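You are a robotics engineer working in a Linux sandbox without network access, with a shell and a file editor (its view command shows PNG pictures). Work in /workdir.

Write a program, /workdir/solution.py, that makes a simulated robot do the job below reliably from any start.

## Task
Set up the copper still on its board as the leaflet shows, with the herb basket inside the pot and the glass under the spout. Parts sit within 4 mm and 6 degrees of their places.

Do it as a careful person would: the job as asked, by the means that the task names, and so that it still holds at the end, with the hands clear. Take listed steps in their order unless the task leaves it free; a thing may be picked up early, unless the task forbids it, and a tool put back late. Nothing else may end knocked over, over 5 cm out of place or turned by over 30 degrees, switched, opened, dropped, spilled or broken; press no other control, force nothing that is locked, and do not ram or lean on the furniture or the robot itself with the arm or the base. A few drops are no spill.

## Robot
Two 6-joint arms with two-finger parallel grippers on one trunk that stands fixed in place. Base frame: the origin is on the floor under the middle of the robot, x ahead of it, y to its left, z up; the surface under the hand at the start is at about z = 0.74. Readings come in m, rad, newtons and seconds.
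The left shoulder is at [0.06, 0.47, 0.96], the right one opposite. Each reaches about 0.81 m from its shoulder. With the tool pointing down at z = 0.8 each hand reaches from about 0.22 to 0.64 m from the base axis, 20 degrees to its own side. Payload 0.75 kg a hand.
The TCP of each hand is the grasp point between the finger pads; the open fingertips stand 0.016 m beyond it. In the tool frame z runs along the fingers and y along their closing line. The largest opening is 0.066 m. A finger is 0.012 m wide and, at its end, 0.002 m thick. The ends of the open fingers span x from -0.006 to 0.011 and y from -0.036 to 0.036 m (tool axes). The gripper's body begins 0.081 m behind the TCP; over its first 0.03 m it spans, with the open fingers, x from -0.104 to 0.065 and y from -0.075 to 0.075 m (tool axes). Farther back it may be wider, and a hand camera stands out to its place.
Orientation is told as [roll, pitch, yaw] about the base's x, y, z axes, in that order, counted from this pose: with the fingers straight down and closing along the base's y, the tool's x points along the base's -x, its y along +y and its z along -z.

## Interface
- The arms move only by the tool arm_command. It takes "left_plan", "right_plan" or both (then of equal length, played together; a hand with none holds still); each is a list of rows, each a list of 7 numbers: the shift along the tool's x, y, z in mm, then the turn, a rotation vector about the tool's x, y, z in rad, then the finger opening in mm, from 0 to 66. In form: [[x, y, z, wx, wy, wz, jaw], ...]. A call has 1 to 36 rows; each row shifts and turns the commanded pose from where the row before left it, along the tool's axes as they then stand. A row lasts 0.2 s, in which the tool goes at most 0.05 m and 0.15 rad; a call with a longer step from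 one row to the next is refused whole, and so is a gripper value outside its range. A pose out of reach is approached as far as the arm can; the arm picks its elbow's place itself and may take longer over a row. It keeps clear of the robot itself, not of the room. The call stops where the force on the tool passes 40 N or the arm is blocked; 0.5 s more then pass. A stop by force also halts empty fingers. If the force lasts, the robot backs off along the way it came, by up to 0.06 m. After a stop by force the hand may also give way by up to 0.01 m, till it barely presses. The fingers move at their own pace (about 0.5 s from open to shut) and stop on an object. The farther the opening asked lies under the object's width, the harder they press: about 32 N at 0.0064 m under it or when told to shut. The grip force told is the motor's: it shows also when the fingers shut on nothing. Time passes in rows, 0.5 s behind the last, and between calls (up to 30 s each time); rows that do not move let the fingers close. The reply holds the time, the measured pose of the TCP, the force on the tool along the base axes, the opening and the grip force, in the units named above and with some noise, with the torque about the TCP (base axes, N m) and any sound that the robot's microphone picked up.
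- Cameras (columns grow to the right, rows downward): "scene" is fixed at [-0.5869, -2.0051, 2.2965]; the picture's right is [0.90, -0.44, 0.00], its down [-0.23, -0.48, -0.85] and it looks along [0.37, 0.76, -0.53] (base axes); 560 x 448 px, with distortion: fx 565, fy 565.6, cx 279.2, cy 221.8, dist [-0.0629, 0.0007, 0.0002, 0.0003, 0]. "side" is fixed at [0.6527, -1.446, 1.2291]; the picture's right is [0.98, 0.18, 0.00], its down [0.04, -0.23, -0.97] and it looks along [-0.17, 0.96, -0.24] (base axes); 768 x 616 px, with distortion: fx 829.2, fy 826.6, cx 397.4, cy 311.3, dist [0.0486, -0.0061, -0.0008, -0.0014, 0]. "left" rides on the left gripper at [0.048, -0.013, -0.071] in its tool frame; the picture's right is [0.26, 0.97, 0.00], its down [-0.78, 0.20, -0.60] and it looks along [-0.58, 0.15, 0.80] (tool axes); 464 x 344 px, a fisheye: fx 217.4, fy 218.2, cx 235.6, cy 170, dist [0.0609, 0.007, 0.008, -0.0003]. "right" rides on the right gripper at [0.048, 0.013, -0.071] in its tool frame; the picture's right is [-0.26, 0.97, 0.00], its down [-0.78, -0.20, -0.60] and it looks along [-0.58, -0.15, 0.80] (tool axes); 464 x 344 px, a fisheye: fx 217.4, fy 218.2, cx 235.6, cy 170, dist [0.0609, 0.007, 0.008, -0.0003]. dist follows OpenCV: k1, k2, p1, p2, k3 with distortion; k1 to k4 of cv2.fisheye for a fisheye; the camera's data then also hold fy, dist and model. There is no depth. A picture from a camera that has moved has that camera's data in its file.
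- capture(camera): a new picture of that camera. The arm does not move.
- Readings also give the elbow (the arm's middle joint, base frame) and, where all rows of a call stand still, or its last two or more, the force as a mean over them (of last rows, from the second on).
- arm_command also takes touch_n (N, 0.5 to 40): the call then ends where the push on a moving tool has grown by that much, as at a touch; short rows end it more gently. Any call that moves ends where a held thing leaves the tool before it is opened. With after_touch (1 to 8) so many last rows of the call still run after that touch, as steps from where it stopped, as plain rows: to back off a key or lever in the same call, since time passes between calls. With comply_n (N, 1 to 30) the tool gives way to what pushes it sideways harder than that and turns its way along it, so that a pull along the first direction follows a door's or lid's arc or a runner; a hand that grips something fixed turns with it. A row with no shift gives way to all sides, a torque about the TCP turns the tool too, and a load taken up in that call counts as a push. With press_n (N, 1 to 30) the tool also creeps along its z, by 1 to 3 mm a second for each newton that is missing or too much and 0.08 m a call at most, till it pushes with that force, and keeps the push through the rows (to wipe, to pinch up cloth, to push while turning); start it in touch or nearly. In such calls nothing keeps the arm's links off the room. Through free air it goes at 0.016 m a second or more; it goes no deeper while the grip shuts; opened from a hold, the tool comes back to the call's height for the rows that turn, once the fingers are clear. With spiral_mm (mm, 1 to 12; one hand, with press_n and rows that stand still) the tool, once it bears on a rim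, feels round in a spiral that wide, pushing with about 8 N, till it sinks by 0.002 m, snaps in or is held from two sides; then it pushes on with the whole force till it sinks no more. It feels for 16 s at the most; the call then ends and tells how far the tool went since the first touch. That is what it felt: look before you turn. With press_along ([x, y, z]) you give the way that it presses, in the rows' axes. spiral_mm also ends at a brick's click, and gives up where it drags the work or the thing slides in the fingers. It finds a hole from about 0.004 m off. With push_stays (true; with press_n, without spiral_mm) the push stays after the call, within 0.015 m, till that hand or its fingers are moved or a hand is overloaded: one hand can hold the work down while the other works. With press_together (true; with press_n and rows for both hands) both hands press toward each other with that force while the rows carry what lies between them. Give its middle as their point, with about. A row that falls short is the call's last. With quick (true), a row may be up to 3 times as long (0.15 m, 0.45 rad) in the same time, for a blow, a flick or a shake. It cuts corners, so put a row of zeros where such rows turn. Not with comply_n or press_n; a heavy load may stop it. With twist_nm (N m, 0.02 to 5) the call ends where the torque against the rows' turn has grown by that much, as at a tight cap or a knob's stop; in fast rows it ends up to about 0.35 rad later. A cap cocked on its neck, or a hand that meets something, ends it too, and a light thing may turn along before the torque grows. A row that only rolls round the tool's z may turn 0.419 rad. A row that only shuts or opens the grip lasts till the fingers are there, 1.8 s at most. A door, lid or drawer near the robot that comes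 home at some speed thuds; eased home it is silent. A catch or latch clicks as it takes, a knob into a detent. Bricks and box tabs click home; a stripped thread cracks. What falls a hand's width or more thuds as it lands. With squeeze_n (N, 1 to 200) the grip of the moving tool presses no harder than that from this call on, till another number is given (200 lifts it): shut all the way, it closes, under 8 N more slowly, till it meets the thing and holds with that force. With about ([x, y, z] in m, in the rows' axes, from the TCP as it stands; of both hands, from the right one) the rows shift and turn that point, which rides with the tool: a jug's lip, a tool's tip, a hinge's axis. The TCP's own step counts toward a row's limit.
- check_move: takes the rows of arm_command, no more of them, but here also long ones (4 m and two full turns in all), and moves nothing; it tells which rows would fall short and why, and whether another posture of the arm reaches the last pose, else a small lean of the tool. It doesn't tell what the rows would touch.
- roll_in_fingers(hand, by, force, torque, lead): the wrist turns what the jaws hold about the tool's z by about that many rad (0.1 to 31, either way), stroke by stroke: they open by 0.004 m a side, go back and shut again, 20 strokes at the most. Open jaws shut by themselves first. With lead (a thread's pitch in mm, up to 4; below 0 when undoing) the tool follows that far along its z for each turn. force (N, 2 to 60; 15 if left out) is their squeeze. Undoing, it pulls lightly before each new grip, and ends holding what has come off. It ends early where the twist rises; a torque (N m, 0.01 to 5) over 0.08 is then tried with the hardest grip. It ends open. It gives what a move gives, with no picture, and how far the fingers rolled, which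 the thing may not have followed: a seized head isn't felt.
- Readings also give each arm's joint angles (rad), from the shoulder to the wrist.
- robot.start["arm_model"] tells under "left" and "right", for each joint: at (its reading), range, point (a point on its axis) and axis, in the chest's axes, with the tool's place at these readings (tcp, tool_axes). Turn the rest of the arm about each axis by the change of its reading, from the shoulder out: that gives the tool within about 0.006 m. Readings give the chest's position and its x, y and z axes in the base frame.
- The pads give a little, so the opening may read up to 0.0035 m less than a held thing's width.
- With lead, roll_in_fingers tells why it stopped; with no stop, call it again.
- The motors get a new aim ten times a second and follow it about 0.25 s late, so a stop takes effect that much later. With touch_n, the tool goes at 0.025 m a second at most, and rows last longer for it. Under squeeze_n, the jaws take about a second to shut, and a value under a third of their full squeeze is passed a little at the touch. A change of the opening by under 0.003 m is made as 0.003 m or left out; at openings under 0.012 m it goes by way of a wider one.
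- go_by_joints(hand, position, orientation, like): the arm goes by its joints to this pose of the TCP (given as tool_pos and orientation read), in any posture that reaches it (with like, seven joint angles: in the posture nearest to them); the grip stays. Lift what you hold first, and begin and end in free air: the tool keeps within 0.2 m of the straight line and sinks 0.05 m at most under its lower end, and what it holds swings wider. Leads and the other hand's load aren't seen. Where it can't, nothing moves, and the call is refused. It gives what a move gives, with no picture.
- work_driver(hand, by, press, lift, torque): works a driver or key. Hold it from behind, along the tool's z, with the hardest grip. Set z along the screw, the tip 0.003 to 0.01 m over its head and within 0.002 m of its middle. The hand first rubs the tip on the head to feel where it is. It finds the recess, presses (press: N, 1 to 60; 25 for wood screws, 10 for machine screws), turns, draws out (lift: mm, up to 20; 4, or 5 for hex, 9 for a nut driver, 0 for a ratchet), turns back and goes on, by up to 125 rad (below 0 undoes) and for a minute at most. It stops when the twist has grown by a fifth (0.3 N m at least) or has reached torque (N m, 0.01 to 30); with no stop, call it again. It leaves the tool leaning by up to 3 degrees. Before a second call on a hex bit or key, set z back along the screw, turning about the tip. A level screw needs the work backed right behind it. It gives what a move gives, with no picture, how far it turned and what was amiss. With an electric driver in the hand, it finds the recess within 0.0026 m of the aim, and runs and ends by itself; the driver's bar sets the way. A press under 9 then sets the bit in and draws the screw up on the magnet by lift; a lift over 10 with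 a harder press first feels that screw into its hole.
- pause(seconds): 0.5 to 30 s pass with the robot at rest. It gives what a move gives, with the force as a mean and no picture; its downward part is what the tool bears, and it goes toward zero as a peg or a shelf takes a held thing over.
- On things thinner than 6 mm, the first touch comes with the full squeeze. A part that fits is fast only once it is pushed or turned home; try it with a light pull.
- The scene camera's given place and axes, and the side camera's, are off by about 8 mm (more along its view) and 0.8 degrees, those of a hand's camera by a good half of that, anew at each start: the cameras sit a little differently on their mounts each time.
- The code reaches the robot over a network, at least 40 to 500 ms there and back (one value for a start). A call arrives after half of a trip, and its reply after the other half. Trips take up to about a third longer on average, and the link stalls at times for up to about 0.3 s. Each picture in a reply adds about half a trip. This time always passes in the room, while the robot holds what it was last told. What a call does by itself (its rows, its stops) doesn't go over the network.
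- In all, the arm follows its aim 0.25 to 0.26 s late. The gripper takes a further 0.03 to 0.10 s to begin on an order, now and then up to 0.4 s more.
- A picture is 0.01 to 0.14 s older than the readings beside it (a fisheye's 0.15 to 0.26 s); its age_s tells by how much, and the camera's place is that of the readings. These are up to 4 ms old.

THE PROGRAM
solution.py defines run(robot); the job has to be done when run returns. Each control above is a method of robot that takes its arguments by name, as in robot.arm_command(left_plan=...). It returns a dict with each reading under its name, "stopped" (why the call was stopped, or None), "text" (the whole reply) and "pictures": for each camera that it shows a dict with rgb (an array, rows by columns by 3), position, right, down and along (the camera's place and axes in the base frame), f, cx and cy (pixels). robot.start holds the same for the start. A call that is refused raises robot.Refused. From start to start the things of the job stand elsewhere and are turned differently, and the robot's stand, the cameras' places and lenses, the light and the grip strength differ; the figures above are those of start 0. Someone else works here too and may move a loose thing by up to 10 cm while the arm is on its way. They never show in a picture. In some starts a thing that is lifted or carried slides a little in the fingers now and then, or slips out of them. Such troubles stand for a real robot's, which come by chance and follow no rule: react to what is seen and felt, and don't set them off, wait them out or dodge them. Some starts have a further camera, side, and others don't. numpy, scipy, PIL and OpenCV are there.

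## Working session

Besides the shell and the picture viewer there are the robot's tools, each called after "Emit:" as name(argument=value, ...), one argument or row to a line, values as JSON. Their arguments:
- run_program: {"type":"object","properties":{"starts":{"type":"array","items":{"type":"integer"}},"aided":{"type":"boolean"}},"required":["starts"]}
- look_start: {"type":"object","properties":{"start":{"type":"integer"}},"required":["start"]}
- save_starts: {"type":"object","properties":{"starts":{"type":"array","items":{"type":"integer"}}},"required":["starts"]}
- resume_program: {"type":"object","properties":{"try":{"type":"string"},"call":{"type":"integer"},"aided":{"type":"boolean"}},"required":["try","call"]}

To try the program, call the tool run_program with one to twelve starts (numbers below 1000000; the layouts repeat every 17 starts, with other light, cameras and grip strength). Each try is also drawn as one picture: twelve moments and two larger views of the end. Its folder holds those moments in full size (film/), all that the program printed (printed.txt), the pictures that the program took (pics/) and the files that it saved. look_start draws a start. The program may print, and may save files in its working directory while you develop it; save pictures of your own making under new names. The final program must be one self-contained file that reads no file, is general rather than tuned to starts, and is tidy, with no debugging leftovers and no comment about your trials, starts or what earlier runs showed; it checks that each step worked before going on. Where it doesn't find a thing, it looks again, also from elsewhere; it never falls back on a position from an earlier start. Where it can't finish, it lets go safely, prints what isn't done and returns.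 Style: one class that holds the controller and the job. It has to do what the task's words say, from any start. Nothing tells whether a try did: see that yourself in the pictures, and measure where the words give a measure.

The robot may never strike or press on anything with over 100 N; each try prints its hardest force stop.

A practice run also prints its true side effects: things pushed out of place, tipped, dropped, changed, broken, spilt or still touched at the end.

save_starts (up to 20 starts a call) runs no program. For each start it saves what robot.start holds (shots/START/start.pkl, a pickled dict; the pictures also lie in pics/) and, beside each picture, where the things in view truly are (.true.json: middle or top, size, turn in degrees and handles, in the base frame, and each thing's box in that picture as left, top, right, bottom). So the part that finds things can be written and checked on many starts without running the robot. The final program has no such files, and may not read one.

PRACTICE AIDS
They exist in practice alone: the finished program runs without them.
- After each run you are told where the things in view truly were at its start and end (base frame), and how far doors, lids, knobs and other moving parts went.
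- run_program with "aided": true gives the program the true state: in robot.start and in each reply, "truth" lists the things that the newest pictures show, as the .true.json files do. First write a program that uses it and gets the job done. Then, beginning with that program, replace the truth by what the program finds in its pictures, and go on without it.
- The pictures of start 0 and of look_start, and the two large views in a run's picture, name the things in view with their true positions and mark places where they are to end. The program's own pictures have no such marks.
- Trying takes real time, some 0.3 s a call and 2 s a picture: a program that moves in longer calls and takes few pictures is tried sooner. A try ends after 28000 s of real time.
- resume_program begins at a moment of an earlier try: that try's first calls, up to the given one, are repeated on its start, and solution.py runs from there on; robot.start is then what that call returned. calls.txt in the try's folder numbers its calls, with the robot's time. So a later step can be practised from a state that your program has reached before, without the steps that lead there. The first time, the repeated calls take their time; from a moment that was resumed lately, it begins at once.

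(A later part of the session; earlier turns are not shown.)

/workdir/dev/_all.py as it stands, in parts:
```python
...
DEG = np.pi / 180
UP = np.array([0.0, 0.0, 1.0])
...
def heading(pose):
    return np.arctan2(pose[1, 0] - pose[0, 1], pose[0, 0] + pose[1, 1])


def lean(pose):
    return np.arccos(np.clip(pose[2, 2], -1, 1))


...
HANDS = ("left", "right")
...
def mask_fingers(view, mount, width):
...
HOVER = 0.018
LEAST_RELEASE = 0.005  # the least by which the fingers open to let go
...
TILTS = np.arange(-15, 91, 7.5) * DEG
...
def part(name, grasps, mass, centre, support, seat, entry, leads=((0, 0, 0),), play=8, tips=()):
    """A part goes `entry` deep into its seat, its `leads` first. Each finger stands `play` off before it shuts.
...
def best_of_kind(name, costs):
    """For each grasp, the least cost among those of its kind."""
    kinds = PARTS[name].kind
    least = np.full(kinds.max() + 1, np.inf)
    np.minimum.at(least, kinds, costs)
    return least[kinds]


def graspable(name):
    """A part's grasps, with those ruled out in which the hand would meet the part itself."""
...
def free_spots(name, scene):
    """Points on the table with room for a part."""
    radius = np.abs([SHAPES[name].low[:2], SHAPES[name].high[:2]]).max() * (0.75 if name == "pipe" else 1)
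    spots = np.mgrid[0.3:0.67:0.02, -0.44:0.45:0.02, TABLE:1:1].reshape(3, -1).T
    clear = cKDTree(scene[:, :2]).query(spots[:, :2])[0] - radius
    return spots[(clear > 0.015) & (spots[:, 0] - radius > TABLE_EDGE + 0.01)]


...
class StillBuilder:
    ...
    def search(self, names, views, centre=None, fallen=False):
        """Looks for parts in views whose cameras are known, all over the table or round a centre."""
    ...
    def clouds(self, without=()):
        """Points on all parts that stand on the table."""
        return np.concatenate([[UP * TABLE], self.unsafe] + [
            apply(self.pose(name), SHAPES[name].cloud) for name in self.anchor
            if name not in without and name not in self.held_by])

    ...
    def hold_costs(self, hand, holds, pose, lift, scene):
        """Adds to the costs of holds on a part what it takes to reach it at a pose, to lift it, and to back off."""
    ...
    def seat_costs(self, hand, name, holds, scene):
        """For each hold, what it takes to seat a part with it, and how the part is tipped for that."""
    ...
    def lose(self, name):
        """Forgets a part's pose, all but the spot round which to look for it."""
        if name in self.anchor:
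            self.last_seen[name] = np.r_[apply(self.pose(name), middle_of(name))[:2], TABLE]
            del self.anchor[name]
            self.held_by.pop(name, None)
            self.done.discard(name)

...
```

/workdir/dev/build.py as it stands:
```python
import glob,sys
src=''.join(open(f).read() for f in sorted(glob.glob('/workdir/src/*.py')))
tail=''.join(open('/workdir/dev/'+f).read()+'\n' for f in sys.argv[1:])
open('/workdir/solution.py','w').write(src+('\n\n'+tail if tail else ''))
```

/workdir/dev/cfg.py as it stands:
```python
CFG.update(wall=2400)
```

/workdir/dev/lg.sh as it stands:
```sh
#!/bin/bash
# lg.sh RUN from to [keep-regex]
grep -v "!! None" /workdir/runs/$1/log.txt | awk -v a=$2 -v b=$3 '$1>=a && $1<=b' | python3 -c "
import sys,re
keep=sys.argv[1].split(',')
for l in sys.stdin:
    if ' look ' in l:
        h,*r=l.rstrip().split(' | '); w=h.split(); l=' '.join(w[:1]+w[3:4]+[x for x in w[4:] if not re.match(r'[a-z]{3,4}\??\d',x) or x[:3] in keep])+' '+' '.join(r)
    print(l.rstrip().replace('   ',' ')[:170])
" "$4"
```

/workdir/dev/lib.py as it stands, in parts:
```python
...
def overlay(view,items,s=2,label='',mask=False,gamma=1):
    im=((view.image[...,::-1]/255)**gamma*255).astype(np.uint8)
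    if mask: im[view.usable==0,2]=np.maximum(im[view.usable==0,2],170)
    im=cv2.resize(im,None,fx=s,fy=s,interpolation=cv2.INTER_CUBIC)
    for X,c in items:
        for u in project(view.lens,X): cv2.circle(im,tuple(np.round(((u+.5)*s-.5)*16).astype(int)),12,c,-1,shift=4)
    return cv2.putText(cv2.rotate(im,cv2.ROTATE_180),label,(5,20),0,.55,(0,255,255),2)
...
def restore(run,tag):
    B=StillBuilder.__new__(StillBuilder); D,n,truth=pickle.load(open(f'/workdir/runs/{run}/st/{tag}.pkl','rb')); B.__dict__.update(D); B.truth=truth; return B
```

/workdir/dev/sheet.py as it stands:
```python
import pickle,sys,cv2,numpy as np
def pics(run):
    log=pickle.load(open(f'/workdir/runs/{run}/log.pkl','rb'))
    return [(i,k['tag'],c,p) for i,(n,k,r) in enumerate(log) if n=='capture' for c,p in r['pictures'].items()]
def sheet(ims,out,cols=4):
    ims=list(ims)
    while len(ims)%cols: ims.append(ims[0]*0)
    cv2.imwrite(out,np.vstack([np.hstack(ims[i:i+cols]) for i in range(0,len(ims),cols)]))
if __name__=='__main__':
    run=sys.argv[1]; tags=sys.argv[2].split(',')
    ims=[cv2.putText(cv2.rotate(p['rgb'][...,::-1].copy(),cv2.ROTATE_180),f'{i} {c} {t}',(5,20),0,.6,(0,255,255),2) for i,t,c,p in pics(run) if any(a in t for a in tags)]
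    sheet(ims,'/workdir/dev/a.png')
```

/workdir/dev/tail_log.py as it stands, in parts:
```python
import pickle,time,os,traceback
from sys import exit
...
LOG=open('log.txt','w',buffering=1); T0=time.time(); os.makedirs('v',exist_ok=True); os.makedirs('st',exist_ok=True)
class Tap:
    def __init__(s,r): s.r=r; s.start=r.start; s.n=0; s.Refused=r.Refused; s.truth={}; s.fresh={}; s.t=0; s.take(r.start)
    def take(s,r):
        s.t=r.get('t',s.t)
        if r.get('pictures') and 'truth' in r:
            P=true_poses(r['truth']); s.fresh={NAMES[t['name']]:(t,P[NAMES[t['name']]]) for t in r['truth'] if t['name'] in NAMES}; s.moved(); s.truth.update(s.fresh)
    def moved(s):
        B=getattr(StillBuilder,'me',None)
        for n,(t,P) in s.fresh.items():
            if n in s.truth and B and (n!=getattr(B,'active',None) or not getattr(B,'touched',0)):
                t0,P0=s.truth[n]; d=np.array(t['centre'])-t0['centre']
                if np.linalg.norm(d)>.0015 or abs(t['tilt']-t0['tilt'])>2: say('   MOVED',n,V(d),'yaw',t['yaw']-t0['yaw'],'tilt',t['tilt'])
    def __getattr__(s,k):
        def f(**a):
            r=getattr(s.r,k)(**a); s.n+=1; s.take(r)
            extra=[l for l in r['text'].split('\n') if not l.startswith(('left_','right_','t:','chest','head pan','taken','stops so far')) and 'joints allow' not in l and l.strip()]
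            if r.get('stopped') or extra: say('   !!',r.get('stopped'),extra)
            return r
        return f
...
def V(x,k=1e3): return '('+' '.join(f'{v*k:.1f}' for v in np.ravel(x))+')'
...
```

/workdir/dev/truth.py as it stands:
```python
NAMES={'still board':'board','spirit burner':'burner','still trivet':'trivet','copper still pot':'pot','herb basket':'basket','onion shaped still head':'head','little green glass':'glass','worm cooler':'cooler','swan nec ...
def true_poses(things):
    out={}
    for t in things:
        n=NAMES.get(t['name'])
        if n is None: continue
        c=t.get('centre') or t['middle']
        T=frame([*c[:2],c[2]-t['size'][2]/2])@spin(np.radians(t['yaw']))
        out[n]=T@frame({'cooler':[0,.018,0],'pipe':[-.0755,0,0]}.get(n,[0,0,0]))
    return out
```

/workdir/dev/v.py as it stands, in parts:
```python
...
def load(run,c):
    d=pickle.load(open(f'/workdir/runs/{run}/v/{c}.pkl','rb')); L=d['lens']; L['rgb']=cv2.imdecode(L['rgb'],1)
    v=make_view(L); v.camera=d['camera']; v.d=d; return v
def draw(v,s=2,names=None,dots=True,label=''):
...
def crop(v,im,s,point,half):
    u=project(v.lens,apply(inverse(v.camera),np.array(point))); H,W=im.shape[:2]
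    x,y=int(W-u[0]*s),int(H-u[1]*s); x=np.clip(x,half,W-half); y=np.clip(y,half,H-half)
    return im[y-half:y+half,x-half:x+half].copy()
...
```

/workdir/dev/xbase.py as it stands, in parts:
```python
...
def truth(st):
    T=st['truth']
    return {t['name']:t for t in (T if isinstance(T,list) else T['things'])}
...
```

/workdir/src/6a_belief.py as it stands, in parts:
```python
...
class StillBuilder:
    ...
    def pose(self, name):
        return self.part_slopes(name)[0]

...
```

Emit:
run_program(
  starts=[24,17,19,21,25,26,27,31],
  aided=true,
)

```text
start 24: the program ran to its end; ended at 1224 s after 678 calls; force stops 0; side effects: none; picture: runs/016_start24/film.png
truly, at the start (base frame, m): still board middle [0.551, 0.07, 0.798], turned 2.0 degrees; spirit burner middle [0.44, 0.241, 0.761], turned -7.0 degrees; still trivet middle [0.32, 0.136, 0.773], turned 6.0 degrees; copper still pot middle [0.594, 0.274, 0.792], turned 83.0 degrees; herb basket middle [0.471, 0.346, 0.772], turned -176.0 degrees; onion shaped still head middle [0.732, 0.405, 0.791], turned -30.0 degrees; little green glass middle [0.508, -0.265, 0.767], turned -163.0 degrees; worm cooler middle [0.342, -0.315, 0.788], turned 35.0 degrees; swan neck pipe middle [0.598, -0.172, 0.82], turned -98.0 degrees; dial thermometer middle [0.51, -0.387, 0.761], turned -133.0 degrees; thermometer holder middle [0.465, -0.185, 0.753], turned -90.0 degrees; pipe rest middle [0.597, -0.177, 0.791], turned -98.0 degrees
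truly, at the end (base frame, m): still board middle [0.551, 0.07, 0.798], turned 2.0 degrees; spirit burner middle [0.473, 0.085, 0.779], turned -50.0 degrees; still trivet middle [0.472, 0.085, 0.791], turned 2.0 degrees; copper still pot middle [0.472, 0.085, 0.868], turned 62.0 degrees; herb basket middle [0.473, 0.084, 0.914], turned 142.0 degrees; onion shaped still head middle [0.473, 0.085, 0.959], turned -40.0 degrees; little green glass middle [0.635, 0.018, 0.785], turned 162.0 degrees; worm cooler middle [0.634, 0.074, 0.888], turned 5.0 degrees; swan neck pipe middle [0.548, 0.088, 0.988], turned 2.0 degrees; dial thermometer middle [0.473, 0.085, 1.057], turned -168.0 degrees
The still is set up.
home: 9 wall 1450

start 17: the program ran to its end; ended at 1331 s after 681 calls; force stops 0; side effects: none; picture: runs/016_start17/film.png
truly, at the start (base frame, m): still board middle [0.473, -0.024, 0.798], turned -165.0 degrees; spirit burner middle [0.437, 0.195, 0.761], turned -146.0 degrees; still trivet middle [0.335, 0.319, 0.773], turned -83.0 degrees; copper still pot middle [0.519, 0.336, 0.792], turned -175.0 degrees; herb basket middle [0.747, 0.358, 0.772], turned -114.0 degrees; onion shaped still head middle [0.662, 0.183, 0.791], turned -108.0 degrees; little green glass middle [0.349, -0.209, 0.767], turned -179.0 degrees; worm cooler middle [0.421, -0.415, 0.788], turned -83.0 degrees; swan neck pipe middle [0.545, -0.334, 0.82], turned -86.0 degrees; dial thermometer middle [0.636, -0.303, 0.761], turned 118.0 degrees; thermometer holder middle [0.465, -0.285, 0.753], turned -90.0 degrees; pipe rest middle [0.546, -0.338, 0.791], turned -86.0 degrees
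truly, at the end (base frame, m): still board middle [0.472, -0.024, 0.798], turned -164.0 degrees; spirit burner middle [0.553, -0.021, 0.779], turned 101.0 degrees; still trivet middle [0.552, -0.019, 0.791], turned -44.0 degrees; copper still pot middle [0.551, -0.02, 0.868], turned -148.0 degrees; herb basket middle [0.551, -0.021, 0.914], turned -106.0 degrees; onion shaped still head middle [0.551, -0.02, 0.959], turned -132.0 degrees; little green glass middle [0.378, 0.008, 0.785], turned -119.0 degrees; worm cooler middle [0.393, -0.046, 0.888], turned -164.0 degrees; swan neck pipe middle [0.478, -0.041, 0.988], turned -164.0 degrees; dial thermometer middle [0.552, -0.02, 1.057], turned 107.0 degrees; thermometer holder middle [0.465, -0.285, 0.753], turned -90.0 degrees; pipe rest middle [0.545, -0.338, 0.791], turned -86.0 degrees
The still is set up.
home: 9 wall 1510

start 19: the program ran to its end; ended at 1453 s after 779 calls; force stops 0; side effects: none; picture: runs/016_start19/film.png
truly, at the start (base frame, m): still board middle [0.587, 0.083, 0.798], turned -94.0 degrees; spirit burner middle [0.301, 0.013, 0.761], turned -67.0 degrees; still trivet middle [0.405, 0.436, 0.773], turned 15.0 degrees; copper still pot middle [0.381, 0.198, 0.792], turned 163.0 degrees; herb basket middle [0.555, 0.35, 0.772], turned 126.0 degrees; onion shaped still head middle [0.574, 0.553, 0.791], turned -177.0 degrees; little green glass middle [0.535, -0.396, 0.767], turned -41.0 degrees; worm cooler middle [0.373, -0.269, 0.788], turned -7.0 degrees; swan neck pipe middle [0.59, -0.218, 0.82], turned -78.0 degrees; dial thermometer middle [0.413, -0.122, 0.761], turned 31.0 degrees; thermometer holder middle [0.465, -0.185, 0.753], turned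 -90.0 degrees; pipe rest middle [0.591, -0.223, 0.791], turned -78.0 degrees
truly, at the end (base frame, m): still board middle [0.587, 0.083, 0.798], turned -94.0 degrees; spirit burner middle [0.61, 0.16, 0.779], turned 42.0 degrees; still trivet middle [0.611, 0.161, 0.791], turned -94.0 degrees; copper still pot middle [0.612, 0.161, 0.868], turned -137.0 degrees; herb basket middle [0.612, 0.161, 0.914], turned 176.0 degrees; onion shaped still head middle [0.611, 0.161, 0.959], turned -139.0 degrees; little green glass middle [0.527, 0.005, 0.785], turned -97.0 degrees; worm cooler middle [0.582, 0.002, 0.888], turned -93.0 degrees; swan neck pipe middle [0.606, 0.085, 0.988], turned -94.0 degrees; dial thermometer middle [0.611, 0.16, 1.057], turned 145.0 degrees
Trouble with the pot: the pot is not where it was
The still is set up.
home: 9 wall 1696

start 21: the program ran to its end; ended at 1811 s after 821 calls; force stops 3, the hardest at 40 N; side effects: none; picture: runs/016_start21/film.png
truly, at the start (base frame, m): still board middle [0.506, -0.004, 0.798], turned 164.0 degrees; spirit burner middle [0.582, 0.183, 0.761], turned 67.0 degrees; still trivet middle [0.539, 0.523, 0.773], turned 113.0 degrees; copper still pot middle [0.417, 0.26, 0.792], turned 13.0 degrees; herb basket middle [0.691, 0.379, 0.772], turned 70.0 degrees; onion shaped still head middle [0.583, 0.296, 0.791], turned -76.0 degrees; little green glass middle [0.29, -0.106, 0.767], turned -141.0 degrees; worm cooler middle [0.466, -0.344, 0.788], turned -91.0 degrees; swan neck pipe middle [0.621, -0.287, 0.82], turned -89.0 degrees; dial thermometer middle [0.499, -0.251, 0.761], turned 179.0 degrees; thermometer holder middle [0.465, -0.185, 0.753], turned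 -90.0 degrees; pipe rest middle [0.621, -0.292, 0.791], turned -89.0 degrees
truly, at the end (base frame, m): still board middle [0.506, -0.004, 0.798], turned 164.0 degrees; spirit burner middle [0.576, -0.043, 0.779], turned -173.0 degrees; still trivet middle [0.575, -0.042, 0.791], turned -75.0 degrees; copper still pot middle [0.577, -0.042, 0.868], turned 61.0 degrees; herb basket middle [0.577, -0.043, 0.914], turned 77.0 degrees; onion shaped still head middle [0.576, -0.042, 0.959], turned -80.0 degrees; little green glass middle [0.442, 0.071, 0.785], turned -108.0 degrees; worm cooler middle [0.429, 0.018, 0.888], turned 158.0 degrees; swan neck pipe middle [0.503, -0.022, 0.988], turned 164.0 degrees; dial thermometer middle [0.575, -0.042, 1.057], turned 160.0 degrees
Trouble with the burner: the burner is not where it was
Trouble with the trivet: the left arm was stopped: stopped in row 4 (left hand): the force on the tool passed its limit at 40 N (the readings are from after the stop); the commanded pose is now the measured one
Trouble with the cooler: the cooler does not go into its seat
Trouble with the cooler: the cooler does not go into its seat
The still is set up.
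home: 9 wall 2011

start 25: the program ran to its end; ended at 226 s after 95 calls; force stops 0; side effects: none; picture: runs/016_start25/film.png
truly, at the start (base frame, m): still board middle [0.442, -0.005, 0.798], turned 177.0 degrees; spirit burner middle [0.393, 0.255, 0.761], turned -26.0 degrees; still trivet middle [0.318, 0.365, 0.773], turned -165.0 degrees; copper still pot middle [0.579, 0.311, 0.792], turned -1.0 degrees; herb basket middle [0.636, 0.195, 0.772], turned -70.0 degrees; onion shaped still head middle [0.61, 0.492, 0.791], turned 93.0 degrees; little green glass middle [0.318, -0.146, 0.767], turned -106.0 degrees; worm cooler middle [0.43, -0.37, 0.788], turned -110.0 degrees; swan neck pipe middle [0.587, -0.234, 0.82], turned -74.0 degrees; dial thermometer middle [0.387, -0.218, 0.761], turned 173.0 degrees; thermometer holder middle [0.465, -0.185, 0.753], turned -90.0 degrees
truly, at the end (base frame, m): still board middle [0.442, -0.005, 0.798], turned 177.0 degrees; spirit burner middle [0.487, 0.26, 0.761], turned -28.0 degrees; still trivet middle [0.318, 0.365, 0.773], turned -165.0 degrees; copper still pot middle [0.579, 0.311, 0.792], turned -1.0 degrees; herb basket middle [0.636, 0.195, 0.772], turned -70.0 degrees; onion shaped still head middle [0.61, 0.492, 0.791], turned 93.0 degrees; little green glass middle [0.318, -0.146, 0.767], turned -106.0 degrees; worm cooler middle [0.43, -0.37, 0.788], turned -110.0 degrees; swan neck pipe middle [0.587, -0.234, 0.82], turned -74.0 degrees; dial thermometer middle [0.387, -0.218, 0.761], turned 173.0 degrees
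Trouble with the burner: the burner is not where it was
Trouble with the burner: no hand can bring the burner to its place
Trouble with the burner: no hand can bring the burner to its place
Trouble with the burner: no hand can bring the burner to its place
Trouble with the burner: no hand can bring the burner to its place
Trouble with the burner: no hand can bring the burner to its place
Trouble with the burner: no hand can bring the burner to its place
Trouble with the burner: no hand can bring the burner to its place
Trouble with the burner: no hand can bring the burner to its place
Trouble with the burner: no hand can bring the burner to its place
Trouble with the burner: no hand can bring the burner to its place
Trouble with the burner: no hand can bring the burner to its place
Trouble with the burner: no hand can bring the burner to its place
Trouble with the burner: no hand can bring the burner to its place
Trouble with the burner: no hand can bring the burner to its place
Trouble with the burner: no hand can bring the burner to its place
Giving up: the burner cannot be brought to its place
Not in place: burner, trivet, pot, basket, head, glass, cooler, pipe, thermometer
home: 0 wall 313

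start 26: the program did not end by itself; ended at 102 s after 46 calls; force stops 0; side effects: none; picture: runs/016_start26/film.png
truly, at the start (base frame, m): still board middle [0.559, -0.046, 0.798], turned -113.0 degrees; spirit burner middle [0.368, -0.056, 0.761], turned 48.0 degrees; still trivet middle [0.316, 0.365, 0.773], turned 20.0 degrees; copper still pot middle [0.337, 0.214, 0.792], turned 77.0 degrees; herb basket middle [0.458, 0.394, 0.772], turned -63.0 degrees; onion shaped still head middle [0.576, 0.33, 0.791], turned -19.0 degrees; little green glass middle [0.36, -0.338, 0.767], turned -22.0 degrees; worm cooler middle [0.467, -0.491, 0.788], turned 11.0 degrees; swan neck pipe middle [0.6, -0.36, 0.82], turned -81.0 degrees; dial thermometer middle [0.32, -0.134, 0.761], turned -92.0 degrees; thermometer holder middle [0.465, -0.285, 0.753], turned -90.0 degrees
truly, at the end (base frame, m): still board middle [0.559, -0.046, 0.798], turned -113.0 degrees; spirit burner middle [0.368, -0.056, 0.761], turned 48.0 degrees; still trivet middle [0.316, 0.365, 0.773], turned 20.0 degrees; copper still pot middle [0.337, 0.214, 0.792], turned 77.0 degrees; herb basket middle [0.458, 0.394, 0.772], turned -63.0 degrees; onion shaped still head middle [0.576, 0.33, 0.791], turned -19.0 degrees; little green glass middle [0.36, -0.338, 0.767], turned -22.0 degrees; worm cooler middle [0.467, -0.491, 0.788], turned 11.0 degrees; swan neck pipe middle [0.6, -0.36, 0.82], turned -81.0 degrees; dial thermometer middle [0.32, -0.134, 0.761], turned -92.0 degrees; thermometer holder middle [0.465, -0.285, 0.753], turned -90.0 degrees

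start 27: the program ran to its end; ended at 1260 s after 624 calls; force stops 0; side effects: none; picture: runs/016_start27/film.png
truly, at the start (base frame, m): still board middle [0.454, -0.006, 0.798], turned 85.0 degrees; spirit burner middle [0.295, 0.16, 0.761], turned 69.0 degrees; still trivet middle [0.337, 0.321, 0.773], turned 122.0 degrees; copper still pot middle [0.515, 0.322, 0.792], turned -156.0 degrees; herb basket middle [0.422, 0.47, 0.772], turned 51.0 degrees; onion shaped still head middle [0.661, 0.133, 0.791], turned -153.0 degrees; little green glass middle [0.301, -0.063, 0.767], turned -118.0 degrees; worm cooler middle [0.371, -0.381, 0.788], turned 88.0 degrees; swan neck pipe middle [0.561, -0.354, 0.82], turned -98.0 degrees; dial thermometer middle [0.63, -0.023, 0.761], turned 12.0 degrees; thermometer holder middle [0.465, -0.235, 0.753], turned -90.0 degrees; pipe rest middle [0.561, -0.359, 0.791], turned -98.0 degrees
truly, at the end (base frame, m): still board middle [0.454, -0.006, 0.798], turned 85.0 degrees; spirit burner middle [0.429, -0.083, 0.779], turned 147.0 degrees; still trivet middle [0.429, -0.083, 0.791], turned -36.0 degrees; copper still pot middle [0.428, -0.082, 0.868], turned -117.0 degrees; herb basket middle [0.428, -0.083, 0.914], turned -132.0 degrees; onion shaped still head middle [0.428, -0.082, 0.959], turned -179.0 degrees; little green glass middle [0.516, 0.07, 0.785], turned -24.0 degrees; worm cooler middle [0.462, 0.077, 0.888], turned 87.0 degrees; swan neck pipe middle [0.436, -0.006, 0.988], turned 84.0 degrees; dial thermometer middle [0.428, -0.082, 1.057], turned -43.0 degrees; thermometer holder middle [0.465, -0.235, 0.753], turned -90.0 degrees; pipe rest middle [0.56, -0.359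, 0.791], turned -98.0 degrees
Trouble with the glass: the glass is not where it was
Trouble with the pipe: the right arm was stopped: out of reach
Trouble with the pipe: the right arm was stopped: out of reach
The still is set up.
home: 9 wall 1485

start 31: the program ran to its end; ended at 700 s after 211 calls; force stops 0; side effects: none; picture: runs/016_start31/film.png
truly, at the start (base frame, m): still board middle [0.455, -0.13, 0.798], turned -93.0 degrees; spirit burner middle [0.383, 0.084, 0.761], turned 124.0 degrees; still trivet middle [0.375, 0.24, 0.773], turned 48.0 degrees; copper still pot middle [0.568, 0.151, 0.792], turned -50.0 degrees; herb basket middle [0.564, 0.33, 0.772], turned -99.0 degrees; onion shaped still head middle [0.764, 0.216, 0.791], turned -110.0 degrees; little green glass middle [0.64, -0.111, 0.767], turned -137.0 degrees; worm cooler middle [0.517, -0.44, 0.788], turned -88.0 degrees; swan neck pipe middle [0.63, -0.4, 0.82], turned -90.0 degrees; dial thermometer middle [0.7, -0.439, 0.761], turned 94.0 degrees; thermometer holder middle [0.515, -0.335, 0.753], turned -90.0 degrees
truly, at the end (base frame, m): still board middle [0.39, -0.124, 0.798], turned -94.0 degrees; spirit burner middle [0.383, 0.084, 0.761], turned 124.0 degrees; still trivet middle [0.375, 0.24, 0.773], turned 48.0 degrees; copper still pot middle [0.568, 0.151, 0.792], turned -50.0 degrees; herb basket middle [0.564, 0.33, 0.772], turned -99.0 degrees; onion shaped still head middle [0.764, 0.216, 0.791], turned -110.0 degrees; little green glass middle [0.64, -0.111, 0.767], turned -137.0 degrees; worm cooler middle [0.517, -0.44, 0.788], turned -88.0 degrees; swan neck pipe middle [0.63, -0.4, 0.82], turned -90.0 degrees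; dial thermometer middle [0.7, -0.439, 0.761], turned 94.0 degrees; thermometer holder middle [0.515, -0.335, 0.753], turned -90.0 degrees
Trouble with the burner: something else is not where it was
Trouble with the burner: the board is not where it was
Trouble with the burner: something else is not where it was
Trouble with the burner: the board is not where it was
Giving up: the burner or its seat is nowhere to be seen
Not in place: burner, trivet, pot, basket, head, glass, cooler, pipe, thermometer
home: 0 wall 710
```

```bash
cd /workdir; export OMP_NUM_THREADS=1 OPENBLAS_NUM_THREADS=1; python dev/sum.py 016 6 | cut -c1-210; echo; cat runs/016_start26/printed.txt | tail -5; tail -3 runs/016_start26/log.txt; tail -3 runs/016_start26/calls.txt; ls runs/016_start26 runs/016_start26/st
```

```text
## 016_start17
  46 burn 135s low1 slide1 sup73/76 (0.2 -0.4 -0.3) 46:l60
  106 triv 91s low1 slide2 sup75/80 (-0.4 0.4 -0.1) yaw 0.0 106:l45
  154 pot 94s low1 slide1 sup70/80 (-1.4 0.5 0.4) 154:l60
  201 bask 113s low1 slide1 sup51/74 (0.5 -1.0 0.4) 201:l67
  264 head 125s low1 slide1 sup71/80 (-0.4 0.5 -0.1) 264:l68
  334 glas 148s low1 slide1 sup53/79 (0.1 0.4 -0.2) 334:r8
  411 cool 94s low1 slide0 sup67/84 (-0.3 -0.2 -0.1) yaw -0.7 411:r15
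  461 pipe 273s low3 slide3 sup40/87 (-0.8 -0.8 -0.6) yaw -0.3 461:r45
  622 ther 88s low1 slide1 sup66/80 (-0.2 -0.4 0.6) 622:r52
  667 revi 53s low0 slide0 sup0/0  
   681 1331 END wall 1510
## 016_start19
  46 burn 94s low1 slide0 sup61/82 (-0.5 -0.3 0.2) 46:l30
  80 triv 96s low1 slide0 sup78/80 (-0.2 0.6 -0.6) yaw 0.3 80:l22
  140 pot 134s low1 slide0 sup12/78 (-1.1 -1.2 0.3) 140:l38; 143:MOVED pot (-15.0 -88.0 0.0); 144:pot is not where it was; 148:FIND; 154:l30
  206 bask 186s low3 slide3 sup39/71 (1.1 0.3 0.3) 206:l38; 249:MOVED trivet (-3.0 0.0 2.0); 249:MOVED pot (-8.0 1.0 2.0); 252:MOVED trivet (4.0 0.0 -2.0); 252:MOVED pot (8.0 1.0 -2.0); 281:MOVED trivet (-2.0 0
  331 head 90s low1 slide0 sup68/80 (0.5 0.3 -0.5) 331:l45
  383 glas 96s low1 slide1 sup66/82 (0.9 0.1 0.2) 383:r52
  429 cool 141s low1 slide1 sup28/73 (-0.5 0.2 0.6) yaw 0.9 436:r75
  503 pipe 184s low1 slide24 sup73/86 (-0.8 0.5 -0.3) yaw 0.0 503:r38; 521:l45
  594 ther 274s low3 slide1 sup46/89 (1.5 -0.5 0.5) 594:l60; 649:l55; 705:l56
  766 revi 46s low0 slide0 sup0/0  
   779 1453 END wall 1696
## 016_start21
  46 burn 241s low1 slide1 sup19/82 (-0.3 -0.2 0.1) 46:l52; 50:MOVED burner (-54.0 -13.0 0.0); 51:burner is not where it was; 55:FIND; 62:l0; 75:SET_
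  131 triv 237s low1 slide1 sup77/81 (-0.9 0.1 -0.5) yaw 0.1 131:l45; 154:!the force on the tool passed its lim; 155:left arm was stopped: stopped in r; 159:SET_; 160:!the force on the tool passed its lim; 162:
  229 pot 89s low1 slide0 sup57/81 (-0.0 1.6 0.4) 229:l83
  272 bask 101s low1 slide1 sup44/74 (-0.1 -0.8 0.4) 272:l75
  322 head 114s low1 slide1 sup66/79 (-1.1 0.5 0.1) 322:l83
  378 glas 89s low1 slide1 sup77/85 (-0.4 0.7 -0.0) 378:l37
  415 cool 438s low8 slide3 sup57/78 (0.3 0.6 0.2) yaw -1.1 415:r30; 514:cooler does not go into its seat; 580:cooler does not go into its seat; 583:SET_; 595:r38
  654 pipe 201s low1 slide36 sup38/84 (0.2 1.3 -0.2) yaw 0.7 654:r23; 671:l89
  741 ther 126s low2 slide6 sup40/87 (0.1 0.7 0.5) 741:r60
  807 revi 57s low0 slide0 sup0/0  
   821 1811 END wall 2011
## 016_start24
  46 burn 78s low1 slide0 sup61/78 (0.7 -0.8 -0.1) 46:l15
  77 triv 70s low1 slide0 sup77/79 (-0.4 0.4 -0.5) yaw -0.1 77:l8
  124 pot 69s low1 slide0 sup66/75 (-0.3 -0.9 0.1) 124:l22
  166 bask 84s low1 slide0 sup58/82 (1.1 -1.4 -0.1) 166:l23
  220 head 73s low1 slide1 sup66/77 (-0.1 0.1 0.3) 220:l45
  263 glas 103s low1 slide1 sup71/85 (0.9 0.3 -0.5) 263:r68
  307 cool 141s low1 slide0 sup60/75 (0.5 -0.7 0.7) yaw -0.1 307:r7; 323:SET_; 334:l60
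  387 pipe 158s low2 slide0 sup80/85 (-1.1 0.2 0.0) yaw -0.1 387:r83; 402:MOVED rest (-1.0 -3.0 0.0)
  478 ther 292s low4 slide4 sup16/83 (1.2 0.7 0.3) 478:r68; 530:l49; 582:l49; 626:l48
  664 revi 51s low0 slide0 sup0/0  
   678 1224 END wall 1450
## 016_start25
  46 burn 126s low0 slide0 sup11/16  46:l52; 50:MOVED burner (94.0 5.0 0.0); 51:burner is not where it was; 55:FIND; 61:no hand can bring burner to its pl; 65:no hand can bring burner to its pl
   95 226 END wall 313
## 016_start26
## 016_start27
  46 burn 142s low1 slide1 sup51/82 (-0.4 -0.8 0.0) 46:l38
  122 triv 89s low1 slide0 sup70/80 (0.0 -0.6 -0.5) yaw -0.1 122:l37
  170 pot 66s low1 slide0 sup66/82 (-2.3 1.3 0.7) 170:l45
  206 bask 85s low1 slide1 sup41/80 (-0.2 -1.6 -0.3) 206:l45
  252 head 78s low1 slide1 sup69/83 (-0.8 -0.2 0.0) 252:l60
  300 glas 262s low3 slide0 sup30/85 (-2.3 0.5 0.8) 300:l30; 373:l14; 387:glass is not where it was; 391:FIND
  398 cool 72s low1 slide1 sup69/78 (-0.1 0.6 0.4) yaw 0.0 398:r38
  438 pipe 162s low1 slide33 sup69/82 (0.3 -0.6 -0.7) yaw -0.1 438:r52; 451:!right hand out of reach, approached ; 452:right arm was stopped: out of reac; 455:!right hand out of reach, approached ; 456:right ar
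  528 ther 143s low2 slide1 sup54/86 (0.8 0.6 1.0) 528:r68; 568:r40
  609 revi 55s low0 slide0 sup0/0  
   624 1260 END wall 1485
## 016_start31
  46 burn 585s low0 slide0 sup44/90  46:r30; 48:MOVED board (-58.0 24.0 0.0); 50:something else is not where it was; 60:MOVED board (-7.0 -18.0 0.0); 60:board is not where it was; 64:FIND
   211 700 END wall 710

2 t2 SURVEY
2 t2 TOUR
44 97.2 s arm_command
45 97.3 s capture
46 102.3 s arm_command
runs/016_start26:
calls.txt
film
film.png
log.txt
pics
printed.txt
solution.py
st
v

runs/016_start26/st:
```

```bash
cd /workdir; export OMP_NUM_THREADS=1 OPENBLAS_NUM_THREADS=1; cat dev/d2.py; free -m; dmesg 2>/dev/null | tail -3; cat /sys/fs/cgroup/memory.events /sys/fs/cgroup/memory.peak /sys/fs/cgroup/memory.max 2>/dev/null; ls runs/016_start26/pics | head -3; du -sh runs; df -h /workdir | tail -1
```

```text
from lib import *
import re
def load(d):
    st,V=pickle.load(open(d+'/survey.pkl','rb')); views=[]
    for h,p,j,g in V:
        v=make_view(p); v.hand,v.joints=h,j; views.append(v)
    return StillBuilder(NS(start=st)),views
def report(B,T):
    G=T['board']@inverse(B.pose('board')) if 'board' in B.anchor else np.eye(4); out=[]
    for n in COLOUR_OF:
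        if n not in B.anchor: out.append(n.upper()+' MISSING'); continue
        if n not in T: continue
        P=B.pose(n) if n=='board' else G@B.pose(n); e=np.linalg.norm(P[:3,3]-T[n][:3,3])*1e3; a=np.degrees(wrapped(heading(P)-heading(T[n]),PERIOD[n])) if n in PERIOD else 0
        out.append((n.upper() if n!='board' and (e>4 or abs(a)>5) else n[:4])+f' {e:.1f}'+(f'/{a:.0f}' if n in PERIOD else ''))
    return ', '.join(out)
if __name__=='__main__':
  for d in sys.argv[1:]:
    B,views=load(d); t=time.time(); s=int(d.split('start')[1])
    try: B.make_sense(views,views[:3]+views[10:13])
    except Failure as e: print(e)
    print(s,'%.0fs'%(time.time()-t),report(B,layout(s%17)),{k:round(v) for k,v in B.clarity.items()},flush=True)
               total        used        free      shared  buff/cache   available
Mem:            3984         332        3710          13         132        3652
Swap:              0           0           0
000_left.json
000_left.png
000_right.json
3.1G	runs
/dev/vda        252G  4.7G   77G   6% /
```

```bash
cd /workdir; echo "CFG.update(wall=2400,until='burner')" > dev/cfg.py; sed -i 's/^import pickle,time,os,traceback$/import pickle,time,os,traceback,resource,faulthandler/; s/^class Tap:/faulthandler.enable(LOG)\nclass Tap:/; s/say(.END.,f.wall {time.time()-T0:.0f}.)/say("END",f"wall {time.time()-T0:.0f} mem {resource.getrusage(0).ru_maxrss\/\/1024}")/' dev/tail_log.py; python dev/build.py tail_log.py; grep -c 'faulthandler\|ru_maxrss' solution.py
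```

```text
3
```

Emit:
run_program(
  starts=[26],
  aided=true,
)

```text
start 26: the program ran to its end; ended at 102 s after 46 calls; force stops 0; side effects: none; picture: runs/017_start26/film.png
truly, at the start (base frame, m): still board middle [0.559, -0.046, 0.798], turned -113.0 degrees; spirit burner middle [0.368, -0.056, 0.761], turned 48.0 degrees; still trivet middle [0.316, 0.365, 0.773], turned 20.0 degrees; copper still pot middle [0.337, 0.214, 0.792], turned 77.0 degrees; herb basket middle [0.458, 0.394, 0.772], turned -63.0 degrees; onion shaped still head middle [0.576, 0.33, 0.791], turned -19.0 degrees; little green glass middle [0.36, -0.338, 0.767], turned -22.0 degrees; worm cooler middle [0.467, -0.491, 0.788], turned 11.0 degrees; swan neck pipe middle [0.6, -0.36, 0.82], turned -81.0 degrees; dial thermometer middle [0.32, -0.134, 0.761], turned -92.0 degrees; thermometer holder middle [0.465, -0.285, 0.753], turned -90.0 degrees
truly, at the end (base frame, m): still board middle [0.559, -0.046, 0.798], turned -113.0 degrees; spirit burner middle [0.368, -0.056, 0.761], turned 48.0 degrees; still trivet middle [0.316, 0.365, 0.773], turned 20.0 degrees; copper still pot middle [0.337, 0.214, 0.792], turned 77.0 degrees; herb basket middle [0.458, 0.394, 0.772], turned -63.0 degrees; onion shaped still head middle [0.576, 0.33, 0.791], turned -19.0 degrees; little green glass middle [0.36, -0.338, 0.767], turned -22.0 degrees; worm cooler middle [0.467, -0.491, 0.788], turned 11.0 degrees; swan neck pipe middle [0.6, -0.36, 0.82], turned -81.0 degrees; dial thermometer middle [0.32, -0.134, 0.761], turned -92.0 degrees; thermometer holder middle [0.465, -0.285, 0.753], turned -90.0 degrees
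home: 0 wall 92
```

```bash
cd /workdir/dev; export OMP_NUM_THREADS=1 OPENBLAS_NUM_THREADS=1; cat > f3.py <<'E'
from v import *
def views_of(run,calls):
    out=[]
    for c in calls:
        v=load(run,c); d=v.d; v.hand=d['hand']; v.joints=d['joints']; mask_fingers(v,d['mount'],d['width'][v.hand]); out.append(v)
    return out
if __name__=='__main__':
    B=restore('016_start31','c64'); V=views_of('016_start31',[66,68,71,73,76,78]); T=V[-1].d['truth'].get('board',B.truth['board'])[1]
    print('true',T[:3,3],heading(T)/DEG,B.last_seen)
    rp=B.rate_place
    def rate(name,pose,views,slack):
        s,p=rp(name,pose,views,slack); print('  ',slack,pose[:3,3]*100,round(heading(pose)/DEG),round(lean(pose)/DEG),'-> %.2f'%s,p[:3,3]*100,round(heading(p)/DEG)); return s,p
    B.rate_place=rate
    B.search(['board'],V[:3],B.last_seen['board'],False); B.anchor.pop('board',None)
    print('6 views'); B.search(['board'],V,B.last_seen['board'],False); B.anchor.pop('board',None)
    print('true'); rate('board',T,V,4.)
    cv2.imwrite('a.png',np.concatenate([np.concatenate([overlay(v,[],1) for v in V[i:i+3]],1) for i in (0,3)]))
E
python f3.py
```

```text
true [ 0.39 -0.12  0.74] -94.0 {'board': array([ 0.45, -0.13,  0.74])}
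   4.0 [36.3   2.32 74.  ] 174 0 -> 0.14 [36.92  2.23 74.  ] 170
   4.0 [36.7  -2.88 74.  ] 144 0 -> 0.03 [37.05 -3.44 74.  ] 146
   4.0 [ 44.3  -10.48  74.  ] 102 0 -> 0.16 [ 44.88 -11.31  74.  ] 109
   4.0 [34.3  -1.68 74.  ] 132 0 -> 0.09 [34.38 -0.44 74.  ] 147
   4.0 [45.1  -2.08 74.  ] -168 0 -> 0.05 [45.67 -2.39 74.  ] -170
   4.0 [ 43.5  -13.28  74.  ] 102 0 -> 0.10 [ 42.92 -13.21  74.  ] 95
6 views
   4.0 [ 43.5  -10.88  74.  ] 102 0 -> 0.07 [ 44.23 -11.09  74.  ] 108
   4.0 [ 43.5  -13.28  74.  ] 102 0 -> 0.18 [ 42.99 -12.72  74.  ] 92
   4.0 [38.3   1.92 74.  ] 168 0 -> 0.06 [38.59  2.2  74.  ] 167
   4.0 [42.7  -8.48 74.  ] 108 0 -> 0.09 [42.59 -7.99 74.  ] 111
   4.0 [34.3   1.92 74.  ] 168 0 -> -0.03 [33.65  2.08 74.  ] 180
   4.0 [ 43.1  -16.08  74.  ] 102 0 -> 0.08 [ 43.17 -16.71  74.  ] 109
true
   4.0 [ 39.  -12.4  74. ] -94 0 -> 0.81 [ 38.79 -12.53  74.  ] -93
```

View /workdir/dev/a.png

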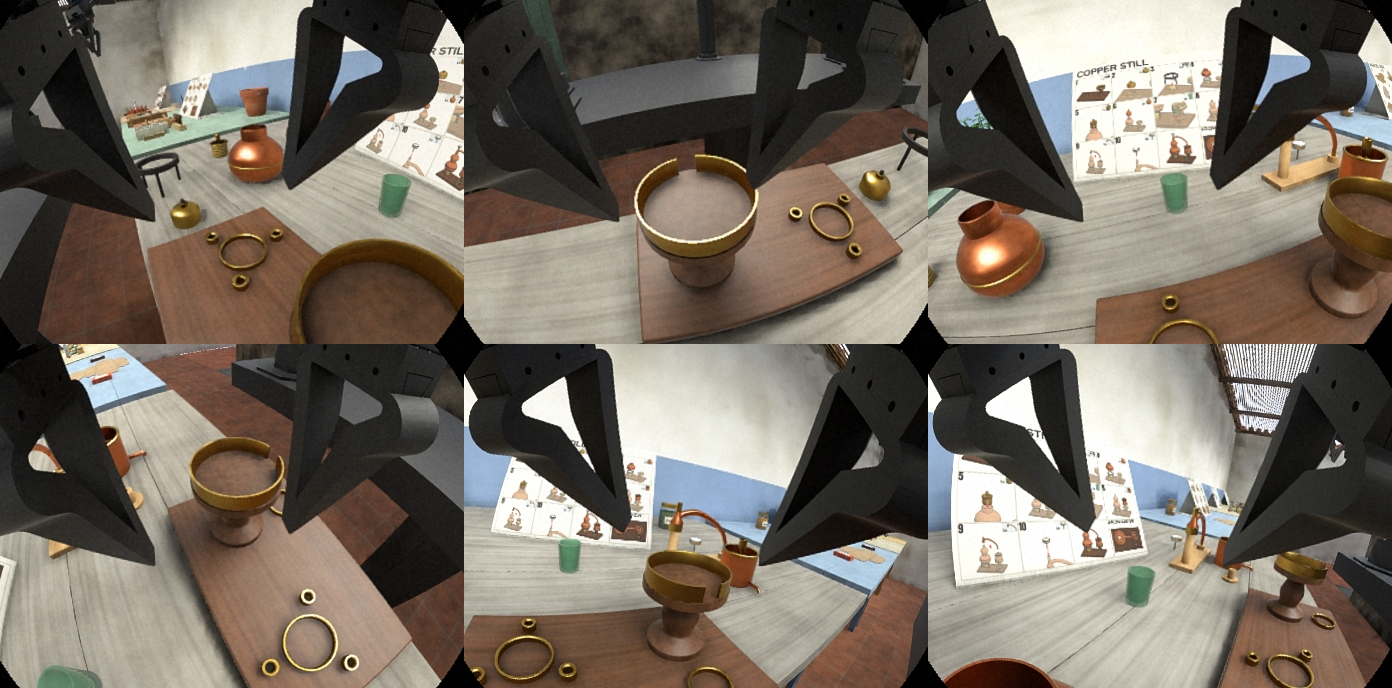

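```bash
cd /workdir/dev; export OMP_NUM_THREADS=1 OPENBLAS_NUM_THREADS=1; grep -h MOVED ../runs/01[1-6]*/log.txt | awk '{x=$5; gsub(/[()]/,"",x); y=$6; if (x*x+y*y>900) print}' | head -20; ls ../runs/016_start25/st | tr '\n' ' '; cat > p6.py <<'E'
from lib import *
B=restore('016_start25','c65'); n='burner'; part=graspable(n); P=B.pose(n); sc=B.clouds([n]); print(P[:3,3],lean(P)/DEG,B.truth[n][1][:3,3],len(B.unsafe),{m:(B.pose(m)[:2,3]*100).round() for m in B.anchor})
tl=lambda T: round(np.degrees(np.arccos(-T[2,2])))
for h in HANDS:
    t=B.hold_costs(h,(part.frames,part.opening,part.cost),P,HOVER,sc); p=B.seat_costs(h,n,(part.frames,part.width+LEAST_RELEASE,part.cost),sc)[0]
    for nm,c in (('take',t),('place',p)):
        k=best_of_kind(n,c); print(h,nm,{tl(part.frames[i]):round(float(k[i]),1) for i in range(len(TILTS))})
print(len(free_spots(n,sc)))
E
python p6.py
```

```text
390 t696    MOVED holder (-2.0 43.0 0.0) yaw -2.0 tilt 0
50 t131    MOVED burner (-27.0 -72.0 0.0) yaw 6.0 tilt 0
712 t1119    MOVED pipe (-154.0 27.0 -244.0) yaw 60.0 tilt 87
196 t383    MOVED basket (33.0 52.0 0.0) yaw 1.0 tilt 0
143 t317    MOVED pot (-15.0 -88.0 0.0) yaw 1.0 tilt 0
50 t157    MOVED burner (-54.0 -13.0 0.0) yaw -2.0 tilt 0
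50 t138    MOVED burner (94.0 5.0 0.0) yaw -2.0 tilt 0
48 t152    MOVED board (-58.0 24.0 0.0) yaw -1.0 tilt 0
burner.pkl c46.pkl c55.pkl c65.pkl c67.pkl c69.pkl c71.pkl c73.pkl c75.pkl c77.pkl c79.pkl c81.pkl c83.pkl c85.pkl c87.pkl c89.pkl c91.pkl drives.pkl end.pkl [0.49 0.26 0.76] 175.60162459184596 [0.49 0.26 0.74] 0 {'board': array([44., -1.]), 'rest': array([ 59., -25.]), 'pot': array([58., 31.]), 'cooler': array([ 45., -38.]), 'head': array([61., 49.]), 'pipe': array([ 57., -17.]), 'trivet': array([32., 36.]), 'basket': array([64., 19.]), 'glass': array([ 32., -15.]), 'holder': array([ 46., -19.]), 'thermometer': array([ 39., -22.]), 'burner': array([49., 26.])}
left take {15: inf, 8: inf, 0: inf, 23: inf, 30: inf, 38: inf, 45: inf, 52: inf, 60: inf, 68: inf, 75: inf, 82: inf, 90: inf}
left place {15: inf, 8: inf, 0: inf, 23: inf, 30: 3.3, 38: 2.0, 45: 1.9, 52: 1.7, 60: 1.7, 68: inf, 75: inf, 82: inf, 90: inf}
right take {15: inf, 8: inf, 0: inf, 23: inf, 30: inf, 38: inf, 45: inf, 52: inf, 60: inf, 68: inf, 75: inf, 82: inf, 90: inf}
right place {15: 4.5, 8: inf, 0: inf, 23: 2.0, 30: 1.4, 38: 1.4, 45: 1.7, 52: 1.7, 60: 1.4, 68: 2.0, 75: 5.0, 82: inf, 90: inf}
287
```

```bash
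cd /workdir/dev; export OMP_NUM_THREADS=1 OPENBLAS_NUM_THREADS=1; ./lg.sh 016_start25 46 64 bur | grep -v jaw; cat > f4.py <<'E'
from f3 import *
run,tag,n=sys.argv[1:4]
B=restore(run,tag); V=views_of(run,sys.argv[4].split(',')); T=[v.d['truth'][n][1] for v in V if n in v.d['truth']][-1]
print('true',T[:3,3],heading(T)/DEG,B.last_seen.get(n)); B.lose(n)
rp=B.rate_place
def rate(name,pose,views,slack):
    s,p=rp(name,pose,views,slack)
    if s>.35: print('  ',slack,pose[:3,3]*100,round(heading(pose)/DEG),round(lean(pose)/DEG),'-> %.2f'%s,p[:3,3]*100,round(heading(p)/DEG))
    return s,p
B.rate_place=rate
B.search([n],V,B.last_seen[n],True); print(B.pose(n)[:3,3],lean(B.pose(n))/DEG)
ims=[]
for v in V[:3]:
    v.d['poses'][n]=B.pose(n); v.d['active']=n; ims.append(crop(v,draw(v,5,[n]),5,T[:3,3]+UP*.02,200))
cv2.imwrite('a.png',np.concatenate(ims,1))
E
python f4.py 016_start25 c65 burner 57,59,61
```

```text
46 t100 ===== burner wall 213
46 t100 PICK left burner tilt 52 at (0.0 0.0 24.0) from (39.4 25.3 74.0) q (1.0 0.8 1.7 -0.8 1.3 2.5)
48 l burn85 lean 0.0 true z740 tilt 0 d(0.9 -1.6 -0.0)
50 t138  MOVED burner (94.0 5.0 0.0) yaw -2.0 tilt 0
50 l burn?11 lean 0.0 true z740 tilt 0 d(-93.1 -6.7 -0.1)
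51 l burn?16 lean 0.0 true z740 tilt 0 d(-93.1 -6.7 -0.1)
51 t138 FAIL in pick Lost('the burner is not where it was')
51 t138 FAIL in advance Lost('the burner is not where it was')
51 t138 RECOVER
55 t150 LOSE burner
55 t150 FIND_AGAIN burner
57 l
57 t153 watch az -56 dip 57 d 0.25
59 l
59 t157 watch az 42 dip 54 d 0.25
61 l
61 t163 watch az 167 dip 63 d 0.25
61 t163 FAIL in advance Failure('no hand can bring the burner to its place')
61 t163 RECOVER
true [0.49 0.26 0.74] -28.0 [0.39 0.25 0.74]
   4.0 [48.68 25.78 74.  ] 0 0 -> 0.79 [48.81 25.78 74.  ] 0
   4.0 [48.28 23.38 74.  ] 0 0 -> 0.79 [48.7 25.7 74. ] 0
   2.0 [58.75 17.33 78.46] -14 97 -> 0.52 [58.79 17.35 78.46] -14
   2.0 [58.87 17.57 78.64] 24 83 -> 0.44 [58.95 17.54 78.64] 23
   2.0 [59.14 17.45 78.1 ] -24 91 -> 0.51 [59.19 17.45 78.1 ] -23
   2.0 [48.86 25.82 74.01] 0 1 -> 0.78 [48.83 25.83 74.01] 0
   2.0 [49.69 25.24 74.83] 58 77 -> 0.53 [49.74 25.2  74.83] 58
   2.0 [48.12 25.39 75.8 ] -98 141 -> 0.74 [48.08 25.38 75.8 ] -98
   2.0 [48.81 25.7  76.3 ] 14 175 -> 0.87 [48.82 25.73 76.3 ] 14
   2.0 [60.59 17.83 77.64] 18 78 -> 0.54 [60.61 17.85 77.64] 18
   2.0 [47.15 26.27 75.54] -122 92 -> 0.41 [47.27 26.31 75.54] -121
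   2.0 [48.53 26.26 74.24] -142 29 -> 0.53 [48.55 26.25 74.24] -142
   2.0 [59.63 19.7  77.74] 168 63 -> 0.51 [59.66 19.73 77.74] 168
   2.0 [48.81 25.7  76.32] 109 176 -> 0.87 [48.83 25.72 76.32] 109
   2.0 [60.72 19.01 79.07] -85 175 -> 0.51 [60.71 18.99 79.07] -85
   2.0 [58.92 18.56 78.43] -65 117 -> 0.42 [58.89 18.5  78.43] -64
   2.0 [50.2  -1.73 75.48] 176 34 -> 0.55 [50.11 -1.83 75.48] 177
[0.49 0.26 0.76] 175.41601872290732
```

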